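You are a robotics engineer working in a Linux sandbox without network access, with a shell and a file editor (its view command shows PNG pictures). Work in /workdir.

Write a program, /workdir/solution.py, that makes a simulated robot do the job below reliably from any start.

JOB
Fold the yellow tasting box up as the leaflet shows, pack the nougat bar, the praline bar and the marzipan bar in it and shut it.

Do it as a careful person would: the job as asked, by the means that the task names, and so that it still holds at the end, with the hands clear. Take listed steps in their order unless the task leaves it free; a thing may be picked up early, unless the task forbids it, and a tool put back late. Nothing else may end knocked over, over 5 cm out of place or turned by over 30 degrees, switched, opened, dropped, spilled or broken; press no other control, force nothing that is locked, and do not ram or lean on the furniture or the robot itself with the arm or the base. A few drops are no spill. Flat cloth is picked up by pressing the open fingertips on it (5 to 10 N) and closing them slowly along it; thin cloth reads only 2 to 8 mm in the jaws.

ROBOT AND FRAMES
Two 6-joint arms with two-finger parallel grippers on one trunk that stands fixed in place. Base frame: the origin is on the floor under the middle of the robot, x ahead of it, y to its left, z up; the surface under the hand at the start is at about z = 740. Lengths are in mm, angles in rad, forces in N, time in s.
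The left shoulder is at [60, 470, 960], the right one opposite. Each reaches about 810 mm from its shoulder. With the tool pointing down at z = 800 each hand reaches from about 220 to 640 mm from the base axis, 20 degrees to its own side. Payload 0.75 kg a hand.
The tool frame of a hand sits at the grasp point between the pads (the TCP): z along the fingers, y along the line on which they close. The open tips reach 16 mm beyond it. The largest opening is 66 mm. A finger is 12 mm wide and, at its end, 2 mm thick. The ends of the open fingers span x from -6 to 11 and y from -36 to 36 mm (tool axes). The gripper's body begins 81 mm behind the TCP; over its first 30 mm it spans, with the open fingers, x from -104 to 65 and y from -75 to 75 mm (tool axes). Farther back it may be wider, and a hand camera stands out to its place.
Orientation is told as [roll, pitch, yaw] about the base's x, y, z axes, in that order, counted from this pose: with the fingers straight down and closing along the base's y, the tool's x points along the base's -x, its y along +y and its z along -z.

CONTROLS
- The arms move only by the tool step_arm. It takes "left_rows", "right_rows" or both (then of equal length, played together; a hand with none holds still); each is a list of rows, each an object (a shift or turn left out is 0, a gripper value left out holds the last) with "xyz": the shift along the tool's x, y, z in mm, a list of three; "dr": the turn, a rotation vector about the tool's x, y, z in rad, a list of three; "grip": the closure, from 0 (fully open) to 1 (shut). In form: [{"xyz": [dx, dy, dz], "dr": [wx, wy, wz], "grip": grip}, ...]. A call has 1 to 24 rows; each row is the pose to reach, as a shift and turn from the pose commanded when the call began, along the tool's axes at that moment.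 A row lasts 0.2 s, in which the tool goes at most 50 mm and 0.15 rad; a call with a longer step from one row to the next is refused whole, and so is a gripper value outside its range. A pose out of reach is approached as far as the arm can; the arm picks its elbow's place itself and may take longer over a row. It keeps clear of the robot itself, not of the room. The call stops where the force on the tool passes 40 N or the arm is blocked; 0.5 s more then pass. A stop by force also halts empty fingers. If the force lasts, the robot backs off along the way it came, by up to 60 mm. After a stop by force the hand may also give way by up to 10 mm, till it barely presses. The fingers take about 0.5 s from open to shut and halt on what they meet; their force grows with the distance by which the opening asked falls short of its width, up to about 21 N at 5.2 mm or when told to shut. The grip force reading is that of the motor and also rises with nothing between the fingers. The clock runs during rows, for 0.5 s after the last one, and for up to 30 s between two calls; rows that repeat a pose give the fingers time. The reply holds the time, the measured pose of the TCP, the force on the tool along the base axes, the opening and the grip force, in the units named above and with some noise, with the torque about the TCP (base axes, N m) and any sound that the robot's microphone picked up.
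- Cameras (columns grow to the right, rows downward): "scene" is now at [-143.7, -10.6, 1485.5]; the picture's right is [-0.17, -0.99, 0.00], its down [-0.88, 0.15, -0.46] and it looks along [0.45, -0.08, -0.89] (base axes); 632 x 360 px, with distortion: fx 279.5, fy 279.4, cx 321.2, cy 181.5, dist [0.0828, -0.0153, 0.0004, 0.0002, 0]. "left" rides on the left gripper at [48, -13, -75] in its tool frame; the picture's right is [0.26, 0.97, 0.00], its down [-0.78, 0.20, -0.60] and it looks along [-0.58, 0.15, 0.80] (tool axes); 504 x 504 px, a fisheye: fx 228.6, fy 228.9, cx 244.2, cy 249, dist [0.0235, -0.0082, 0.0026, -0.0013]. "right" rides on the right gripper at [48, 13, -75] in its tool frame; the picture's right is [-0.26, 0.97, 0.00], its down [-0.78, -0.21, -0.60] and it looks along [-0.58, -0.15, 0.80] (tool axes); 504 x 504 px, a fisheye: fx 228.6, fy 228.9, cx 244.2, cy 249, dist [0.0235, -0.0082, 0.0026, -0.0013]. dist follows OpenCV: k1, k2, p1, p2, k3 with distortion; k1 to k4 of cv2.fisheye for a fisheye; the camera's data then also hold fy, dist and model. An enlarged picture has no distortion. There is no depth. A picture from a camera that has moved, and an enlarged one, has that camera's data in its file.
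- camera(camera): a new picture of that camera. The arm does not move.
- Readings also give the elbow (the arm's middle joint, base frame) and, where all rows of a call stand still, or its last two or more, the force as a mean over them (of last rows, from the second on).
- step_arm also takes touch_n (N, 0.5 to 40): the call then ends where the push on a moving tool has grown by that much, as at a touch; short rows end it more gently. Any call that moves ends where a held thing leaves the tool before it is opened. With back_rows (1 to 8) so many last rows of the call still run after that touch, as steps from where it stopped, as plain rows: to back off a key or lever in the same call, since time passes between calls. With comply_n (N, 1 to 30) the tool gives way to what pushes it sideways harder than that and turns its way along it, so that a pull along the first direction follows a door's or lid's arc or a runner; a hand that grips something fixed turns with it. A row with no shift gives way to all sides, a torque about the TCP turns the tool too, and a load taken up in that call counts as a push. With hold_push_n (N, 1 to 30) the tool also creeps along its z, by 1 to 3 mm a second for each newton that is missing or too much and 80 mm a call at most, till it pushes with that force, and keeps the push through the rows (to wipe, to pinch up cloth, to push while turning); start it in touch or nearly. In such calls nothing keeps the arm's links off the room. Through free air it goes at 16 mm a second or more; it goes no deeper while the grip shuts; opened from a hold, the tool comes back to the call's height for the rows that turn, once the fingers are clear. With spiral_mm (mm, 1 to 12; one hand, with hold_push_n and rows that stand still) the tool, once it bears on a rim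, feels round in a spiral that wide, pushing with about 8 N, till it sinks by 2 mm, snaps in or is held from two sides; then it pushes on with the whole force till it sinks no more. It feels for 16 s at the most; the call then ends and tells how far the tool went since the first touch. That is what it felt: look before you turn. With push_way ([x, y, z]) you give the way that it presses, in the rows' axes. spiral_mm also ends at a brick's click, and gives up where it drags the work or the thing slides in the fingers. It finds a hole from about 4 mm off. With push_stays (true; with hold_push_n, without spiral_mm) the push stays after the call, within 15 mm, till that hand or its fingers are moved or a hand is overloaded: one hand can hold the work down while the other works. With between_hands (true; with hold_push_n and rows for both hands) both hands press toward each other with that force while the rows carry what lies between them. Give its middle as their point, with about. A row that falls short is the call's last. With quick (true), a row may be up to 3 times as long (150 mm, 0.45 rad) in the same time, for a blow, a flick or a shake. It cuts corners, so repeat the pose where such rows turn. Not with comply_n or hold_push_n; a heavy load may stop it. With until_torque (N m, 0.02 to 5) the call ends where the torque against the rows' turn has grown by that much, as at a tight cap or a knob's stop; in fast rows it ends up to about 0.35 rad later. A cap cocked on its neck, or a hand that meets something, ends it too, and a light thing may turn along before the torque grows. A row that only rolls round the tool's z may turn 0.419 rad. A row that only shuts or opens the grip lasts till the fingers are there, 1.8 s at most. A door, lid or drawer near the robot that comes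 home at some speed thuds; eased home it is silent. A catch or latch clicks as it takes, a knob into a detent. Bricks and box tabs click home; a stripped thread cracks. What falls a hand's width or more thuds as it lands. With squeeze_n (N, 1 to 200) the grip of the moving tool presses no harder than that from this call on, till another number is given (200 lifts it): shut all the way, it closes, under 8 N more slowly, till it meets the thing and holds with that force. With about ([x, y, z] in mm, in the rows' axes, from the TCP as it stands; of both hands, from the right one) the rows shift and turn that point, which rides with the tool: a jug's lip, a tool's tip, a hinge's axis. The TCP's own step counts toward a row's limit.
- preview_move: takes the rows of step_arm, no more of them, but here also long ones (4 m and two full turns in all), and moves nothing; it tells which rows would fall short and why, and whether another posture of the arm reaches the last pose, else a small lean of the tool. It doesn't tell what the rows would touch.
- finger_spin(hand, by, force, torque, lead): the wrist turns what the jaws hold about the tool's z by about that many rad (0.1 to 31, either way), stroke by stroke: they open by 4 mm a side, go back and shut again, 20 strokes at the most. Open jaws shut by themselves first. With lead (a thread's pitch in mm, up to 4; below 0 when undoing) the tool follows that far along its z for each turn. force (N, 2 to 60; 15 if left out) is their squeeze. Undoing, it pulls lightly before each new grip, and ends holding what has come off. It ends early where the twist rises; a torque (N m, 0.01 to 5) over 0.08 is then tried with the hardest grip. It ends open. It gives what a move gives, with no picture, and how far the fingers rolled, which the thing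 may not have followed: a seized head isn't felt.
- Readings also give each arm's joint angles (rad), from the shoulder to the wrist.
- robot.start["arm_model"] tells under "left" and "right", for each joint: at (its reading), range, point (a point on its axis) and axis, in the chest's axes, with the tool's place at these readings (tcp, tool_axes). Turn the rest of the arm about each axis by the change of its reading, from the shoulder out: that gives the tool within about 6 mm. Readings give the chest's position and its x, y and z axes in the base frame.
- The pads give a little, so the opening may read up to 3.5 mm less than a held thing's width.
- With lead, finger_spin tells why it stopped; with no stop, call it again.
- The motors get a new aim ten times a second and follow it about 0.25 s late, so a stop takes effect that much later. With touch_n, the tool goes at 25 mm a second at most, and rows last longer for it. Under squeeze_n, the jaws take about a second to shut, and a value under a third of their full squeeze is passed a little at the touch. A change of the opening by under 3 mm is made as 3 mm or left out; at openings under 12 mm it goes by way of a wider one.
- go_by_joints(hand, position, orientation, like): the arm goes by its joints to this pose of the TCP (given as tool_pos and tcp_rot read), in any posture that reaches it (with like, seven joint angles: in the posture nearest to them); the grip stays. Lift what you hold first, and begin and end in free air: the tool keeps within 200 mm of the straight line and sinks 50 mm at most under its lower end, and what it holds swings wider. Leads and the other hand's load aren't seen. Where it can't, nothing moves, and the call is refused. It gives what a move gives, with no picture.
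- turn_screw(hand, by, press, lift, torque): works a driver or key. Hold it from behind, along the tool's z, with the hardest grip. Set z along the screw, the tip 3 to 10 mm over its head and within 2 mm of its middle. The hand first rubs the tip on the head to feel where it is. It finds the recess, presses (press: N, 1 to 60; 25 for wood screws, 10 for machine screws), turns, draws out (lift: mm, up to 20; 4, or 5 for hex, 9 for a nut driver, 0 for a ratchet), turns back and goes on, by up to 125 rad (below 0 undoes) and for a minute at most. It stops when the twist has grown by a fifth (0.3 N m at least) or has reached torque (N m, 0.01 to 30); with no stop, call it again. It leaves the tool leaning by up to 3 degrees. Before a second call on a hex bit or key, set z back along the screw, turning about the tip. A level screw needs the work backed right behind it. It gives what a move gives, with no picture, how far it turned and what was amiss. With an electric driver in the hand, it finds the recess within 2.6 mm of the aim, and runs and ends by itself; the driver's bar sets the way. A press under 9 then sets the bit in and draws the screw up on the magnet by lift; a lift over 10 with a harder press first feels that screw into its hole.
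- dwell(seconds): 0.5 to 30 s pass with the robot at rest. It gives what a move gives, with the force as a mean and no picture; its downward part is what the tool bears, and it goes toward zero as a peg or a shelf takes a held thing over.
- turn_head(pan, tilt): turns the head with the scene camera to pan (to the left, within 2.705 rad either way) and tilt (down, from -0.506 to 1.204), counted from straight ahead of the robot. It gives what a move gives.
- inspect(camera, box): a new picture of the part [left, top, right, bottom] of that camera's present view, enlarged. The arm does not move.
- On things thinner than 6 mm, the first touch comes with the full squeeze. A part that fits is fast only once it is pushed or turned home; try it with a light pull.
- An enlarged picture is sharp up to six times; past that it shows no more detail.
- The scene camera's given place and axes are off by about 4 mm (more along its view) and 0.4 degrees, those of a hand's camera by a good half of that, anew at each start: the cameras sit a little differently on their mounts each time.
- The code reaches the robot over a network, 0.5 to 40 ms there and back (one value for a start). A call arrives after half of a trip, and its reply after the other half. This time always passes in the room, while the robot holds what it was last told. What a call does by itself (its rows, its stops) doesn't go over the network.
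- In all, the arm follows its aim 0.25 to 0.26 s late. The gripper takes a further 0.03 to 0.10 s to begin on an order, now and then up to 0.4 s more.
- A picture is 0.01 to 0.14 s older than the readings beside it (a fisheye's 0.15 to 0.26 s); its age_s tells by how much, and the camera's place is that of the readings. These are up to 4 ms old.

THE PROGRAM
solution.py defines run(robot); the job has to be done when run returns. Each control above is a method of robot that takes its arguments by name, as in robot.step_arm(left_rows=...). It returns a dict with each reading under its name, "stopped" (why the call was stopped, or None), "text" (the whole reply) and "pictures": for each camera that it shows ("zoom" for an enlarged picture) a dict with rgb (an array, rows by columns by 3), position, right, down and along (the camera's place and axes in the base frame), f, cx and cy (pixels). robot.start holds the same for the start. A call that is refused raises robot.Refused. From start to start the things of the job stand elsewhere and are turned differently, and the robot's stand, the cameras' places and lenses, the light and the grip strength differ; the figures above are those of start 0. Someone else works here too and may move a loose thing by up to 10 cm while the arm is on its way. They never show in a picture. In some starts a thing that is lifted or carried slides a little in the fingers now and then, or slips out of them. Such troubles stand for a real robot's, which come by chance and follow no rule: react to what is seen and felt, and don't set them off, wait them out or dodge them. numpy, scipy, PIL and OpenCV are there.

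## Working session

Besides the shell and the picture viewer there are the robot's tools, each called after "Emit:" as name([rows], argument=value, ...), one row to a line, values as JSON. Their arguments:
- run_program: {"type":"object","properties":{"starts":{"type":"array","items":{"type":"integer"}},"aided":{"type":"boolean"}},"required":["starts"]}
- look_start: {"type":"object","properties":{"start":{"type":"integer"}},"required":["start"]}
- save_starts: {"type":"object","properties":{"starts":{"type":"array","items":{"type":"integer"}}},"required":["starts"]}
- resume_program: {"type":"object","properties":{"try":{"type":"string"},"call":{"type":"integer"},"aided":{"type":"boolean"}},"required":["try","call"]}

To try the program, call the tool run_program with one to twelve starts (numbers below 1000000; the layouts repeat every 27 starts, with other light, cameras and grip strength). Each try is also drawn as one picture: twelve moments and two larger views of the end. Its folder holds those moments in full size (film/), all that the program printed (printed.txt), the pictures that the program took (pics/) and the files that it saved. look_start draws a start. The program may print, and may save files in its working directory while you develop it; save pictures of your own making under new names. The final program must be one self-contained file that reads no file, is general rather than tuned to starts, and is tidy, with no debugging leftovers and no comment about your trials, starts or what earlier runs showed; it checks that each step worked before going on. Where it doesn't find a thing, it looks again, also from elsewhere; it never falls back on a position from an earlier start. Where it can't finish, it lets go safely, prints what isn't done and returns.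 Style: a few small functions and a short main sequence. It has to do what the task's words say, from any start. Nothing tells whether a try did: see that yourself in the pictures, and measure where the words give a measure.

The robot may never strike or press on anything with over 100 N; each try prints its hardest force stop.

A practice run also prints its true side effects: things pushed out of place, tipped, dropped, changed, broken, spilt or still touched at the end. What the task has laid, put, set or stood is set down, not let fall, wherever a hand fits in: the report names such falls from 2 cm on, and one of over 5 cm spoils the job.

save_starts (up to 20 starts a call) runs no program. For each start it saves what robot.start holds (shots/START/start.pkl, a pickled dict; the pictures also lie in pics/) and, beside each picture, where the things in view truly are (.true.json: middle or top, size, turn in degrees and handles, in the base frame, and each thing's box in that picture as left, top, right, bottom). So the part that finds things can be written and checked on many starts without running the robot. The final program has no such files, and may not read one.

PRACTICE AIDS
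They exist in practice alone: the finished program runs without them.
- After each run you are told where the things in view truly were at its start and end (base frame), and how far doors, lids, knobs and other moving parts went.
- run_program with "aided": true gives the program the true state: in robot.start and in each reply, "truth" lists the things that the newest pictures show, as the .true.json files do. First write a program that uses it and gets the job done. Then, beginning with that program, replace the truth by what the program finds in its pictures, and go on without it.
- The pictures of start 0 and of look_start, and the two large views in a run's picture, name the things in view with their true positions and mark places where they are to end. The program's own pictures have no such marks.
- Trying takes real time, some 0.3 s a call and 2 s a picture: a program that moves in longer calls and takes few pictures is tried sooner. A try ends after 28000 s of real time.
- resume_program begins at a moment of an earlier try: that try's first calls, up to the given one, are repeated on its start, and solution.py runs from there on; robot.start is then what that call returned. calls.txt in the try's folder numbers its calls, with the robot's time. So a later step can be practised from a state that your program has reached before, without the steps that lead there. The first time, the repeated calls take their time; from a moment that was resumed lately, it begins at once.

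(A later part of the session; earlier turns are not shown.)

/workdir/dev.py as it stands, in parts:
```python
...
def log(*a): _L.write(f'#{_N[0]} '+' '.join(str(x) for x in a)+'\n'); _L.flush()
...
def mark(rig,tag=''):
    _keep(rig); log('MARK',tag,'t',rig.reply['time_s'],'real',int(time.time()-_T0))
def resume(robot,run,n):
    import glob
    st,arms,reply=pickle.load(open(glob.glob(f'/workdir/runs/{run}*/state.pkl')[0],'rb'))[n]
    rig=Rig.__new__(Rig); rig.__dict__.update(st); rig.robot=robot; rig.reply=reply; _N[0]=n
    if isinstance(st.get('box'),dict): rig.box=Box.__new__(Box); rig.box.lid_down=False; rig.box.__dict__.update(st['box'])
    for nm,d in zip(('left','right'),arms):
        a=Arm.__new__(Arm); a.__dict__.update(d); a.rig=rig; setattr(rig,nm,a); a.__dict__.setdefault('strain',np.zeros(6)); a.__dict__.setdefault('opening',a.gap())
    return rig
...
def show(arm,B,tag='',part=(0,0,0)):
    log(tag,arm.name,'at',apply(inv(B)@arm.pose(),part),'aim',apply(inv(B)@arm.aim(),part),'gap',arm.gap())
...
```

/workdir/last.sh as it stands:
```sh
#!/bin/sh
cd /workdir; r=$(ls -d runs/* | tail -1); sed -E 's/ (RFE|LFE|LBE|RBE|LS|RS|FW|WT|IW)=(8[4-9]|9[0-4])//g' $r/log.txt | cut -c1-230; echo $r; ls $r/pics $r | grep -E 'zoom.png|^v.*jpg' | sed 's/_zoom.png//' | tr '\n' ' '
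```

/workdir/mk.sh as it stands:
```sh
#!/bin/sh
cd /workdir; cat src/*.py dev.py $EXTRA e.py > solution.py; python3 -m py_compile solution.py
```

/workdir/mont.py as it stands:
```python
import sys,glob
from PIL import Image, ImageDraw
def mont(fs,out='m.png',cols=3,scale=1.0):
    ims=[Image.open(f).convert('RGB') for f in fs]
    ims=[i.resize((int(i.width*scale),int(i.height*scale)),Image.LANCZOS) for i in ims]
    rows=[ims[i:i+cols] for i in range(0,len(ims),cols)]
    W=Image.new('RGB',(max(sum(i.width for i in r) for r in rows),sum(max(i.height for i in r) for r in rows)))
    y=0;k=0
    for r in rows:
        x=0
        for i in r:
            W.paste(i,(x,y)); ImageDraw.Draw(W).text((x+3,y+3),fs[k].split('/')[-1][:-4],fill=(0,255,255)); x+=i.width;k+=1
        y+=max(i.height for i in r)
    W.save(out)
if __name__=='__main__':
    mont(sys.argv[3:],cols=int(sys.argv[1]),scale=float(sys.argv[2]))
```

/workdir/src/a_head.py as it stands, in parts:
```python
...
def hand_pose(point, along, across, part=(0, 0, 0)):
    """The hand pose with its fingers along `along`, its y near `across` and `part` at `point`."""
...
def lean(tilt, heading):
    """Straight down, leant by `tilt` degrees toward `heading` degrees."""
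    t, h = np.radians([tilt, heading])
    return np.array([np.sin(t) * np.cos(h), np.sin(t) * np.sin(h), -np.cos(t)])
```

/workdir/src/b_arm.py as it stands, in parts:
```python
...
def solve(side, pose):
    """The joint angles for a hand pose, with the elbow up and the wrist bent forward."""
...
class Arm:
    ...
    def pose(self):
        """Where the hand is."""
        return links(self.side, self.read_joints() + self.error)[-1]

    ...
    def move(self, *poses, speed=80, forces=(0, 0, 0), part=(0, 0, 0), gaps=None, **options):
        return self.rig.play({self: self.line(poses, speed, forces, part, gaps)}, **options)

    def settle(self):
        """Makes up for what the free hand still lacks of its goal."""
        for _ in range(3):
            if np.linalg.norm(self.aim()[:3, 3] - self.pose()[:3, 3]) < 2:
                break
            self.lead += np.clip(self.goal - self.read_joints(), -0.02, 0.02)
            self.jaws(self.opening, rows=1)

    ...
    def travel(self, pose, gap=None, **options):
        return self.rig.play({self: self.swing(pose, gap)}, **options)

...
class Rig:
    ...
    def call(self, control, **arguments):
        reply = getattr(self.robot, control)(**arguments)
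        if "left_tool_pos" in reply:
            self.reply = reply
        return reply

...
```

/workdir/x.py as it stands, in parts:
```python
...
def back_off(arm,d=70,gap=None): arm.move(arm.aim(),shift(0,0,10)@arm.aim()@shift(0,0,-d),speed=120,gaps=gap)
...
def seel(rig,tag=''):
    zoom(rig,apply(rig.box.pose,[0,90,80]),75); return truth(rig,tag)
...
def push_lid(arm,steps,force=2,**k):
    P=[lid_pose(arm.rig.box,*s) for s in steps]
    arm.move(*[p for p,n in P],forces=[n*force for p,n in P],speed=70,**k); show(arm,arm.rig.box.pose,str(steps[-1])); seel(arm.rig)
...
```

View /workdir/m.png

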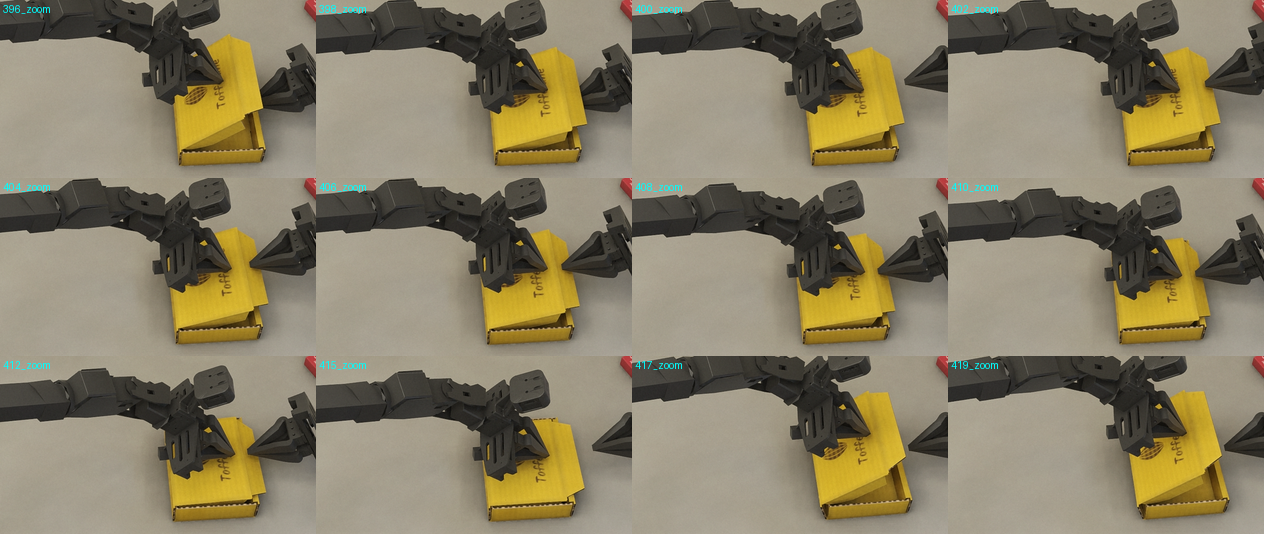

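```bash
cd /workdir
cat > e.py <<'E'
def experiment(robot):
    rig=resume(robot,'059',361); L,R=rig.left,rig.right; box=rig.box; Rm=box.pose[:3,:3]
    push_lid(L,[(90,65,65),(90,65,45)],3); back_off(R,45); seel(rig,'holder off')
    T=lambda y,z:box.pose@hand_pose([0,y,z],lean(20,90),X)
    log([solve(1,box.pose@hand_pose([0,-60,43],lean(20,90),a)) for a in (X,-X)])
    R.travel(T(-100,50),gap=30); R.move(T(-90,44)); R.settle(); show(R,box.pose); seel(rig); mark(rig)
    for y in (-72,-62,-54): R.move(T(y,44),forces=Rm@[0,1,0],speed=50); show(R,box.pose); seel(rig); mark(rig)
    for a in (74,82): push_lid(L,[(90,a,45)],4); show(R,box.pose); mark(rig)
    R.move(T(-90,55)); push_lid(L,[(90,90,45)],10,rest=10); mark(rig); push_lid(L,[(90,90,45,60)],0); rig.call('dwell',seconds=20); seel(rig); mark(rig)
E
EXTRA="x.py" ./mk.sh
```

```text
(no output)
```

Emit:
resume_program(try="059_start9", call=361, aided=true)

```text
start 9: the program ran to its end; ended at 674 s after 25 calls; force stops 0; side effects: tasting lid is still touched; picture: runs/060_start9/film.png
truly, at the start (base frame, mm): yellow tasting box middle [389.0, -120.0, 741.0], turned -88.0 degrees; nougat bar middle [434.0, -333.0, 750.0], turned 38.0 degrees; yellow tasting box inside top [391.0, -120.0, 743.0], turned -88.0 degrees; praline bar middle [618.0, -309.0, 750.0], turned 114.0 degrees; marzipan bar middle [544.0, 343.0, 750.0], turned -80.0 degrees; yellow tasting box left front ear middle [305.0, -23.0, 741.0], turned to 0.0 degrees (shut 90.0, open 0.0); yellow tasting box right side middle [393.0, -220.0, 741.0], turned to 0.0 degrees (shut 90.0, open 0.0); yellow tasting box left side middle [386.0, -20.0, 741.0], turned to 0.0 degrees (shut 90.0, open 0.0); yellow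 tasting box right back ear middle [472.0, -217.0, 741.0], turned to 0.0 degrees (shut 90.0, open 0.0); yellow tasting box right front ear middle [312.0, -222.0, 741.0], turned to 0.0 degrees (shut 90.0, open 0.0); yellow tasting box wall top middle [287.0, -123.0, 741.0], turned to -0.0 degrees (shut 90.0, open 0.0); yellow tasting box front wall middle [309.0, -123.0, 741.0], turned to -0.0 degrees (shut 90.0, open 0.0); yellow tasting box inner wall middle [266.0, -124.0, 741.0], turned to -0.0 degrees (shut 90.0, open 0.0); yellow tasting box right lid wing middle [550.0, -205.0, 741.0], turned to 0.0 degrees (shut 90.0, open 0.0); yellow tasting box left back ear middle [465.0, -17.0, 741.0], turned to 0.0 degrees (shut 90.0, open 0.0); yellow tasting box back wall middle [470.0, -117.0, 741.0], turned to -0.0 degrees (shut 90.0, open 0.0)
truly, at the end (base frame, mm): yellow tasting box middle [396.0, -149.0, 741.0], turned 2.0 degrees; nougat bar middle [434.0, -333.0, 750.0], turned 38.0 degrees; yellow tasting box inside top [396.0, -147.0, 743.0], turned 2.0 degrees; praline bar middle [618.0, -309.0, 750.0], turned 114.0 degrees; marzipan bar middle [544.0, 343.0, 750.0], turned -80.0 degrees; yellow tasting box wall top middle [398.0, -208.0, 779.0], turned to 88.9 degrees (shut 90.0, open 0.0); yellow tasting box lid middle [393.0, -80.0, 825.0], turned to 53.6 degrees (shut 90.0, open 0.0); yellow tasting box inner wall middle [398.0, -204.0, 760.0], turned to 90.0 degrees (shut 90.0, open 0.0); yellow tasting box front wall middle [398.0, -211.0, 760.0], turned to 89.2 degrees (shut 90.0, open 0.0); yellow tasting box lid flap middle [394.0, -103.0, 891.0], turned to 20.3 degrees (shut 90.0, open 0.0); yellow tasting box left front ear middle [339.0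, -210.0, 760.0], turned to 89.4 degrees (shut 90.0, open 0.0); yellow tasting box left lid wing middle [319.0, -96.0, 824.0], turned to 99.7 degrees (shut 90.0, open 0.0); yellow tasting box right lid wing middle [470.0, -90.0, 824.0], turned to 94.3 degrees (shut 90.0, open 0.0); yellow tasting box back wall middle [393.0, -76.0, 756.0], turned to 51.7 degrees (shut 90.0, open 0.0); yellow tasting box left side middle [314.0, -152.0, 760.0], turned to 89.1 degrees (shut 90.0, open 0.0); yellow tasting box right side middle [478.0, -146.0, 760.0], turned to 89.1 degrees (shut 90.0, open 0.0)
truly, parts that move: yellow tasting box left front ear turns from 90 (shut) to 0 (open) degrees: 0 at the start, 0 to 90.1 on the way, 89.4 at the end; yellow tasting box right side turns from 90 (shut) to 0 (open) degrees: 0 at the start, 0 to 89.1 on the way, 89.1 at the end; yellow tasting box left side turns from 90 (shut) to 0 (open) degrees: 0 at the start, 0 to 89.1 on the way, 89.1 at the end; yellow tasting box right back ear turns from 90 (shut) to 0 (open) degrees: 0 at the start, 0 to 0 on the way, 0 at the end; yellow tasting box right front ear turns from 90 (shut) to 0 (open) degrees: 0 at the start, 0 to 0 on the way, 0 at the end; yellow tasting box wall top turns from 90 (shut) to 0 (open) degrees: -0 at the start, -0 to 90.9 on the way, 88.9 at the end; yellow tasting box front wall turns from 90 (shut) to 0 (open) degrees: -0 at the start, -0 to 90.7 on the way, 89.2 at the end; yellow tasting box inner wall turns from 90 (shut) to 0 (open) degrees: -0 at the start, -0 to 95.3 on the way, 90 at the end
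```

```bash
cd /workdir && ./last.sh | grep -v 'MARK' | sed 's/ LLW=101//; s/ RLW=95//'; r=$(ls -d runs/* | tail -1); python3 mont.py 4 0.5 $(ls $r/pics/*zoom.png | tail -11)
```

```text
#362 (90, 65, 45) left at [-5.5 17.3 59.7] aim [ 0.  21.4 60.1] gap 0.0
#363   TRUE  389,-98,3 lid=75 flap=44 BW=85
#365   TRUE holder off 389,-98,3 lid=75 flap=44 BW=85
#365 [array([0.6, 0.5, 1.8, 0.5, 0.7, 1.8]), array([ 0.6,  0.5,  1.8,  0.5,  0.7, -1.3])]
#368  right at [  1.4 -88.7  44.2] aim [  0. -90.  44.] gap 30.0
#369   TRUE  390,-98,3 lid=75 flap=44 BW=85
#370  right at [ -1.5 -68.   45.3] aim [ -0. -72.  44.] gap 30.0
#371   TRUE  390,-98,3 lid=75 flap=44 BW=85
#372  right at [  0.1 -63.   43.7] aim [  0. -62.  44.] gap 30.0
#373   TRUE  392,-98,3 lid=73 flap=60 BW=84
#374  right at [  0.5 -56.   43.2] aim [ -0. -54.  44.] gap 30.0
#375   TRUE  393,-99,2 lid=71 flap=77 BW=84
#376 (90, 74, 45) left at [-0.6 13.6 64.9] aim [-0.  18.7 53.5] gap 0.0
#377   TRUE  394,-100,1 lid=63 flap=89 BW=91
#377  right at [  0.4 -56.8  42.3] aim [ -0. -54.  44.] gap 30.1
#378 (90, 82, 45) left at [ 1.1 11.9 64.5] aim [ 0.  17.1 47.4] gap 0.0
#379   TRUE  395,-102,1 lid=63 flap=90 BW=91
#379  right at [  1.6 -58.1  42.2] aim [ -0. -54.  44.] gap 30.1
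#381 (90, 90, 45) left at [ 2.6 18.  44.9] aim [ 0.  16.5 41.2] gap 0.0
#382   TRUE  395,-100,1 lid=92 flap=3 BW=86 LLW=100 RLW=94
#383 (90, 90, 45, 60) left at [  1.   17.6 101.3] aim [ -0.   16.5 101.2] gap 0.0
#384   TRUE  396,-149,2 lid=54 flap=20 LLW=100 RLW=94 BW=52
#386   TRUE  396,-149,2 lid=54 flap=20 LLW=100 RLW=94 BW=52
runs/060_start9
399 401 403 407 409 411 413 415 417 420 422 425 
```

View /workdir/m.png

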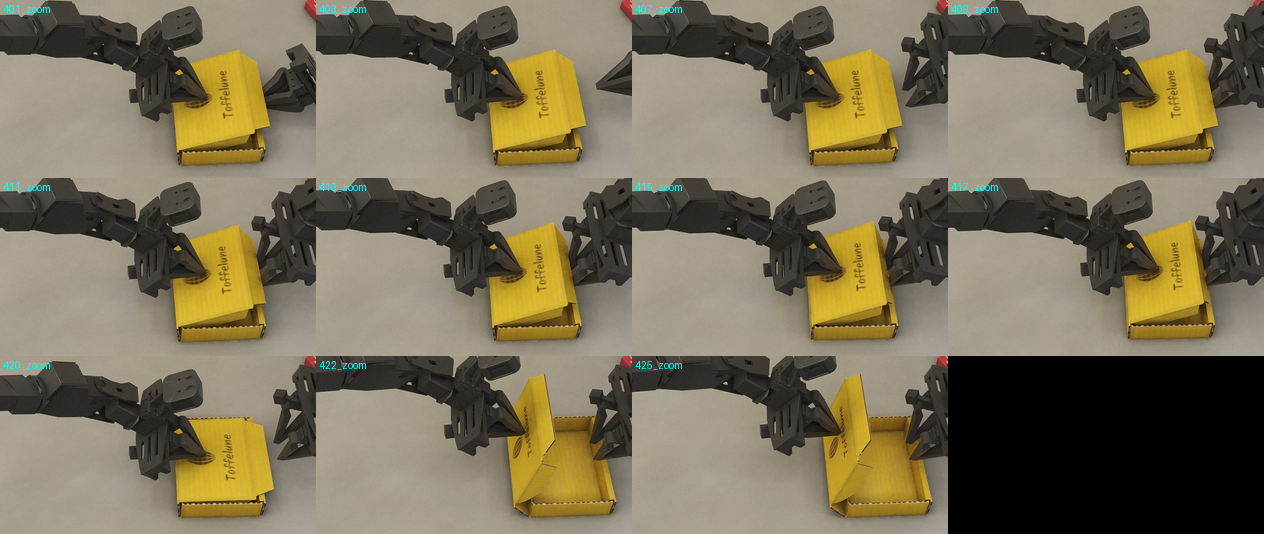

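```bash
cd /workdir && cat mk.sh last.sh && wc -l src/*.py dev.py x.py e.py lib.py
```

```text
#!/bin/sh
cd /workdir; cat src/*.py dev.py $EXTRA e.py > solution.py; python3 -m py_compile solution.py
#!/bin/sh
cd /workdir; r=$(ls -d runs/* | tail -1); sed -E 's/ (RFE|LFE|LBE|RBE|LS|RS|FW|WT|IW)=(8[4-9]|9[0-4])//g' $r/log.txt | cut -c1-230; echo $r; ls $r/pics $r | grep -E 'zoom.png|^v.*jpg' | sed 's/_zoom.png//' | tr '\n' ' '
   75 src/a_head.py
  211 src/b_arm.py
   90 src/c_see.py
  159 src/d_box.py
   63 dev.py
  241 x.py
    9 e.py
   22 lib.py
  870 total
```

```bash
cd /workdir && cat src/a_head.py src/b_arm.py
```

```text
"""Fold the tasting box, pack the three bars and shut it, with two soft-jointed arms."""
import re
from types import SimpleNamespace

import cv2
import numpy as np
from scipy.spatial.transform import Rotation

# Lengths are in mm. Poses are 4 x 4 matrices. A hand's frame has the tool's axes and its
# origin between the fingertips.
X, Y, Z = np.eye(3)
TABLE = 740.0
TIP = np.array([3.3, 0.0, 15.2])  # from the TCP


class Trouble(Exception):
    """A step did not work and cannot be put right."""


# ---------------------------------------------------------------- geometry

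def unit(v):
    return np.asarray(v, float) / np.linalg.norm(v)


def shift(*v):
    m = np.eye(4)
    m[:3, 3] = np.ravel(v)
    return m


def turn(vector, about=(0, 0, 0)):
    """The turn by a rotation vector about a point."""
    m = np.eye(4)
    m[:3, :3] = cv2.Rodrigues(np.asarray(vector, float))[0]
    m[:3, 3] = about - m[:3, :3] @ about
    return m


def spin(axis, degrees, about=(0, 0, 0)):
    return turn(unit(axis) * np.radians(degrees), about)


def inv(m):
    return np.linalg.inv(m)


def rotvec(m):
    return Rotation.from_matrix(m[:3, :3]).as_rotvec()


def apply(m, points):
    return np.asarray(points, float) @ m[:3, :3].T + m[:3, 3]


def between(a, b, t):
    m = turn(rotvec(b @ inv(a)) * t) @ a
    m[:3, 3] = a[:3, 3] + t * (b[:3, 3] - a[:3, 3])
    return m


def hand_pose(point, along, across, part=(0, 0, 0)):
    """The hand pose with its fingers along `along`, its y near `across` and `part` at `point`."""
    z = unit(along)
    x = unit(np.cross(across, z))
    m = shift(point)
    m[:3, :3] = np.column_stack([x, np.cross(z, x), z])
    return m @ shift(-np.asarray(part, float))


def lean(tilt, heading):
    """Straight down, leant by `tilt` degrees toward `heading` degrees."""
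    t, h = np.radians([tilt, heading])
    return np.array([np.sin(t) * np.cos(h), np.sin(t) * np.sin(h), -np.cos(t)])



# ---------------------------------------------------------------- arms

LOW = np.array([-3.0, -1.75, 0.30, -2.95, 0.12, -2.95])
HIGH = np.array([3.0, 1.17, 3.05, 2.95, 2.10, 2.95])
BODY = np.array([(20, 75, -90), (20, -75, -90), (-20, 75, -90), (-20, -75, -90), (62, 0, -90), (-107, 25, -97),
                 (-107, -25, -97)])  # the outermost corners of a gripper's body
STIFFNESS = np.array([43, 265, 227, 10, 37, 10]) * 1e3  # N mm a radian
# How far the command leads each joint against its friction, going forward and going back.
LEAD_FORWARD = np.array([3, 10, 11, 4, 4, 5]) * 1e-3
LEAD_BACK = np.array([-3, -32, -9, -4, -6, -5]) * 1e-3


def links(side, q):
    """The frames of the six joints and of the hand; side is 1 on the right, -1 on the left."""
    steps = (shift(60, -470 * side, 960) @ turn(Z * side * q[0]), turn(Y * q[1]),
             shift(60, 0, 300) @ turn(Y * q[2]), shift(0, 0, 300) @ turn(Z * side * q[3]),
             turn(Y * q[4]), turn(Z * side * q[5]), shift(200 * Z + TIP))
    frames = [steps[0]]
    for step in steps[1:]:
        frames.append(frames[-1] @ step)
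    return frames


def joint_axes(side, q):
    """The direction of each joint's axis and a point on it."""
    frames = links(side, q)[:6]
    return (np.array([m[:3, :3] @ a for m, a in zip(frames, (Z * side, Y, Y, Z * side, Y, Z * side))]),
            np.array([m[:3, 3] for m in frames]))


def jacobian(side, q, point):
    axes, pivots = joint_axes(side, q)
    return np.cross(axes, point - pivots).T


def solve(side, pose):
    """The joint angles for a hand pose, with the elbow up and the wrist bent forward."""
    w = apply(pose, -200 * Z - TIP) - [60, -470 * side, 960]
    upper, crook = np.hypot(60, 300), np.arctan2(60, 300)
    d = min(np.linalg.norm(w), upper + 299.9)
    waist = np.arctan2(w[1], w[0])
    shoulder = (np.arctan2(np.hypot(w[0], w[1]), w[2]) - crook
                - np.arccos((upper ** 2 + d ** 2 - 300 ** 2) / (2 * upper * d)))
    elbow = np.pi + crook - np.arccos((upper ** 2 + 300 ** 2 - d ** 2) / (600 * upper))
    m = inv(turn(Z * waist) @ turn(Y * (shoulder + elbow))) @ pose
    return np.array([side * waist, shoulder, elbow, side * np.arctan2(m[1, 2], m[0, 2]),
                     np.arccos(np.clip(m[2, 2], -1, 1)), side * np.arctan2(m[2, 1], -m[2, 0])])


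def leeway(q):
    """How far the joints are from the nearest of their limits."""
    return min((q - LOW).min(), (HIGH - q).min())


def headroom(pose):
    """How far the gripper's body is above the table."""
    return apply(pose, BODY)[:, 2].min() - TABLE


def short_steps(rows):
    """The hands' commands row by row after the first, with rows put in where a step is too long."""
    result = []
    for old, new in zip(rows, rows[1:]):
        pairs = [(a, b, gap) for (a, _), (b, gap) in zip(old, new)]
        count = 1 + int(max(max(np.linalg.norm(b[:3, 3] - a[:3, 3]) / 46, np.linalg.norm(rotvec(b @ inv(a))) / 0.145)
                            for a, b, _ in pairs))
        result += [[(between(a, b, (i + 1) / count), gap) for a, b, gap in pairs] for i in range(count)]
    return result


class Arm:
    """One arm. Goals are true hand poses; `error` is the joints' true angle less their reading.

    A path is a list of (joint goal, strain, opening); the strain is the extra command that makes
    the soft joints push with a force.
    """

    def __init__(self, rig, name):
        self.rig, self.name, self.side = rig, name, 1 if name == "right" else -1
        self.error, self.opening = np.zeros(6), self.gap()
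        self.take_readings()

    def take_readings(self):
        """At the start and after a stop the robot's command is the pose that it reads."""
        self.command, self.goal = self.read_pose(), self.read_joints()
        self.lead, self.strain = np.zeros(6), np.zeros(6)

    def read_pose(self):
        reply = self.rig.reply
        m = shift(reply[self.name + "_tool_pos"])
        m[:3, :3] = Rotation.from_euler("xyz", reply[self.name + "_tcp_rot"]).as_matrix() * [-1, 1, -1]
        return m @ shift(TIP)

    def read_joints(self):
        return solve(self.side, self.read_pose())

    def pose(self):
        """Where the hand is."""
        return links(self.side, self.read_joints() + self.error)[-1]

    def aim(self):
        """Where the hand was last sent."""
        return links(self.side, self.goal + self.error)[-1]

    def gap(self):
        return self.rig.reply[self.name + "_finger_gap"]

    def line(self, poses, speed=80, forces=(0, 0, 0), part=(0, 0, 0), gaps=None):
        """The path along straight lines through the poses, `part` pushing with a force at each."""
        path, a, start, opening = [], self.aim(), self.strain, self.opening
        gaps = np.broadcast_to(opening if gaps is None else gaps, len(poses))
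        for b, force, gap in zip(poses, np.broadcast_to(forces, (len(poses), 3)), gaps):
            end = force @ jacobian(self.side, solve(self.side, b), apply(b, part)) / STIFFNESS
            length = np.linalg.norm(b[:3, 3] - a[:3, 3]) + 250 * np.abs(end - start).max()
            count = int(max(length / (0.2 * speed), np.linalg.norm(rotvec(b @ inv(a))) / min(0.13, speed / 600))) + 1
            for t in np.arange(1, count + 1) / count:
                path.append((solve(self.side, between(a, b, t)) - self.error, start + t * (end - start),
                             opening + t * (gap - opening)))
            a, start, opening = b, end, gap
        return path

    def swing(self, pose, gap=None):
        """The path on which the fingertips go straight to the pose and the wrist's joints turn evenly."""
        first, last = self.goal + self.error, solve(self.side, pose)
        a, b = self.aim()[:3, 3], pose[:3, 3]
        count = int(max(np.linalg.norm(b - a) / 40, np.abs(last - first)[3:].max() / 0.13)) + 1
        joints = np.linspace(first, last, count + 1)
        for q, point in zip(joints[:-1], np.linspace(a, b, count + 1)):
            for _ in range(4):
                tip = links(self.side, q)[-1][:3, 3]
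                j = jacobian(self.side, q, tip)[:, :3]
                q[:3] += np.linalg.solve(j.T @ j + 400 * np.eye(3), j.T @ (point - tip))
        return [(q - self.error, np.zeros(6), self.opening if gap is None else gap) for q in joints[1:]]

    def commands(self, path):
        """The poses and openings to command for a path, each joint led by its friction."""
        if (min(leeway(row[0]) for row in path) < min(0, leeway(self.goal) - 0.01)
                or min(headroom(links(self.side, row[0] + self.error)[-1]) for row in path) < 5):
            raise Trouble(f"the {self.name} hand cannot reach there")
        track = []
        for q, strain, self.opening in path:
            step = q + strain - self.goal - self.strain
            share = np.clip(np.abs(step) / 0.002, 0, 1)
            self.lead += share * (np.where(step > 0, LEAD_FORWARD, LEAD_BACK) - self.lead)
            self.goal, self.strain = q, strain
            track.append((links(self.side, q + strain + self.lead)[-1], self.opening))
        return track

    def move(self, *poses, speed=80, forces=(0, 0, 0), part=(0, 0, 0), gaps=None, **options):
        return self.rig.play({self: self.line(poses, speed, forces, part, gaps)}, **options)

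    def settle(self):
        """Makes up for what the free hand still lacks of its goal."""
        for _ in range(3):
            if np.linalg.norm(self.aim()[:3, 3] - self.pose()[:3, 3]) < 2:
                break
            self.lead += np.clip(self.goal - self.read_joints(), -0.02, 0.02)
            self.jaws(self.opening, rows=1)

    def nudge(self, *v, **options):
        return self.move(shift(*v) @ self.aim(), **options)

    def travel(self, pose, gap=None, **options):
        return self.rig.play({self: self.swing(pose, gap)}, **options)

    def jaws(self, gap, rows=3, **options):
        return self.rig.play({self: [(self.goal, self.strain, gap)] * rows}, **options)


class Rig:
    """The robot with its latest readings."""

    def __init__(self, robot):
        self.robot, self.reply = robot, robot.start
        self.left, self.right = Arm(self, "left"), Arm(self, "right")

    def call(self, control, **arguments):
        reply = getattr(self.robot, control)(**arguments)
        if "left_tool_pos" in reply:
            self.reply = reply
        return reply

    def send(self, arms, steps, options):
        rows = {}
        for arm, track in zip(arms, zip(*steps)):
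            moves = [(shift(TIP) @ inv(arm.command) @ m @ shift(-TIP), gap) for m, gap in track]
            rows[arm.name + "_rows"] = [dict(xyz=m[:3, 3].tolist(), dr=rotvec(m).tolist(),
                                             grip=float(np.clip(1 - gap / 66, 0, 1))) for m, gap in moves]
            arm.command = track[-1][0]
        return self.call("step_arm", **rows, **options)

    def play(self, paths, rest=0, **options):
        """Runs paths, one for each arm given, side by side, and rests for so many rows."""
        count = max(len(path) for path in paths.values()) + rest
        steps = list(zip(*[arm.commands(path + path[-1:] * (count - len(path))) for arm, path in paths.items()]))
        while steps:
            steps = short_steps([[(arm.command, 0) for arm in paths]] + steps)
            reply = self.send(paths, steps[:24], options)
            slipped = re.search(r"row (\d+).*left the tool", reply["stopped"] or "")
            short = max(map(float, re.findall(r"short by ([\d.]+) mm", reply["text"])), default=0)
            if slipped:
                for arm in paths:
                    arm.command = arm.read_pose()
            elif reply["stopped"] or short > 3:
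                for arm in paths:
                    arm.take_readings()
                raise Trouble(f"a move fell short: {reply['stopped'] or 'out of reach'}")
            steps = steps[max(int(slipped[1]) - 1, 1) if slipped else 24:]
        return reply
```

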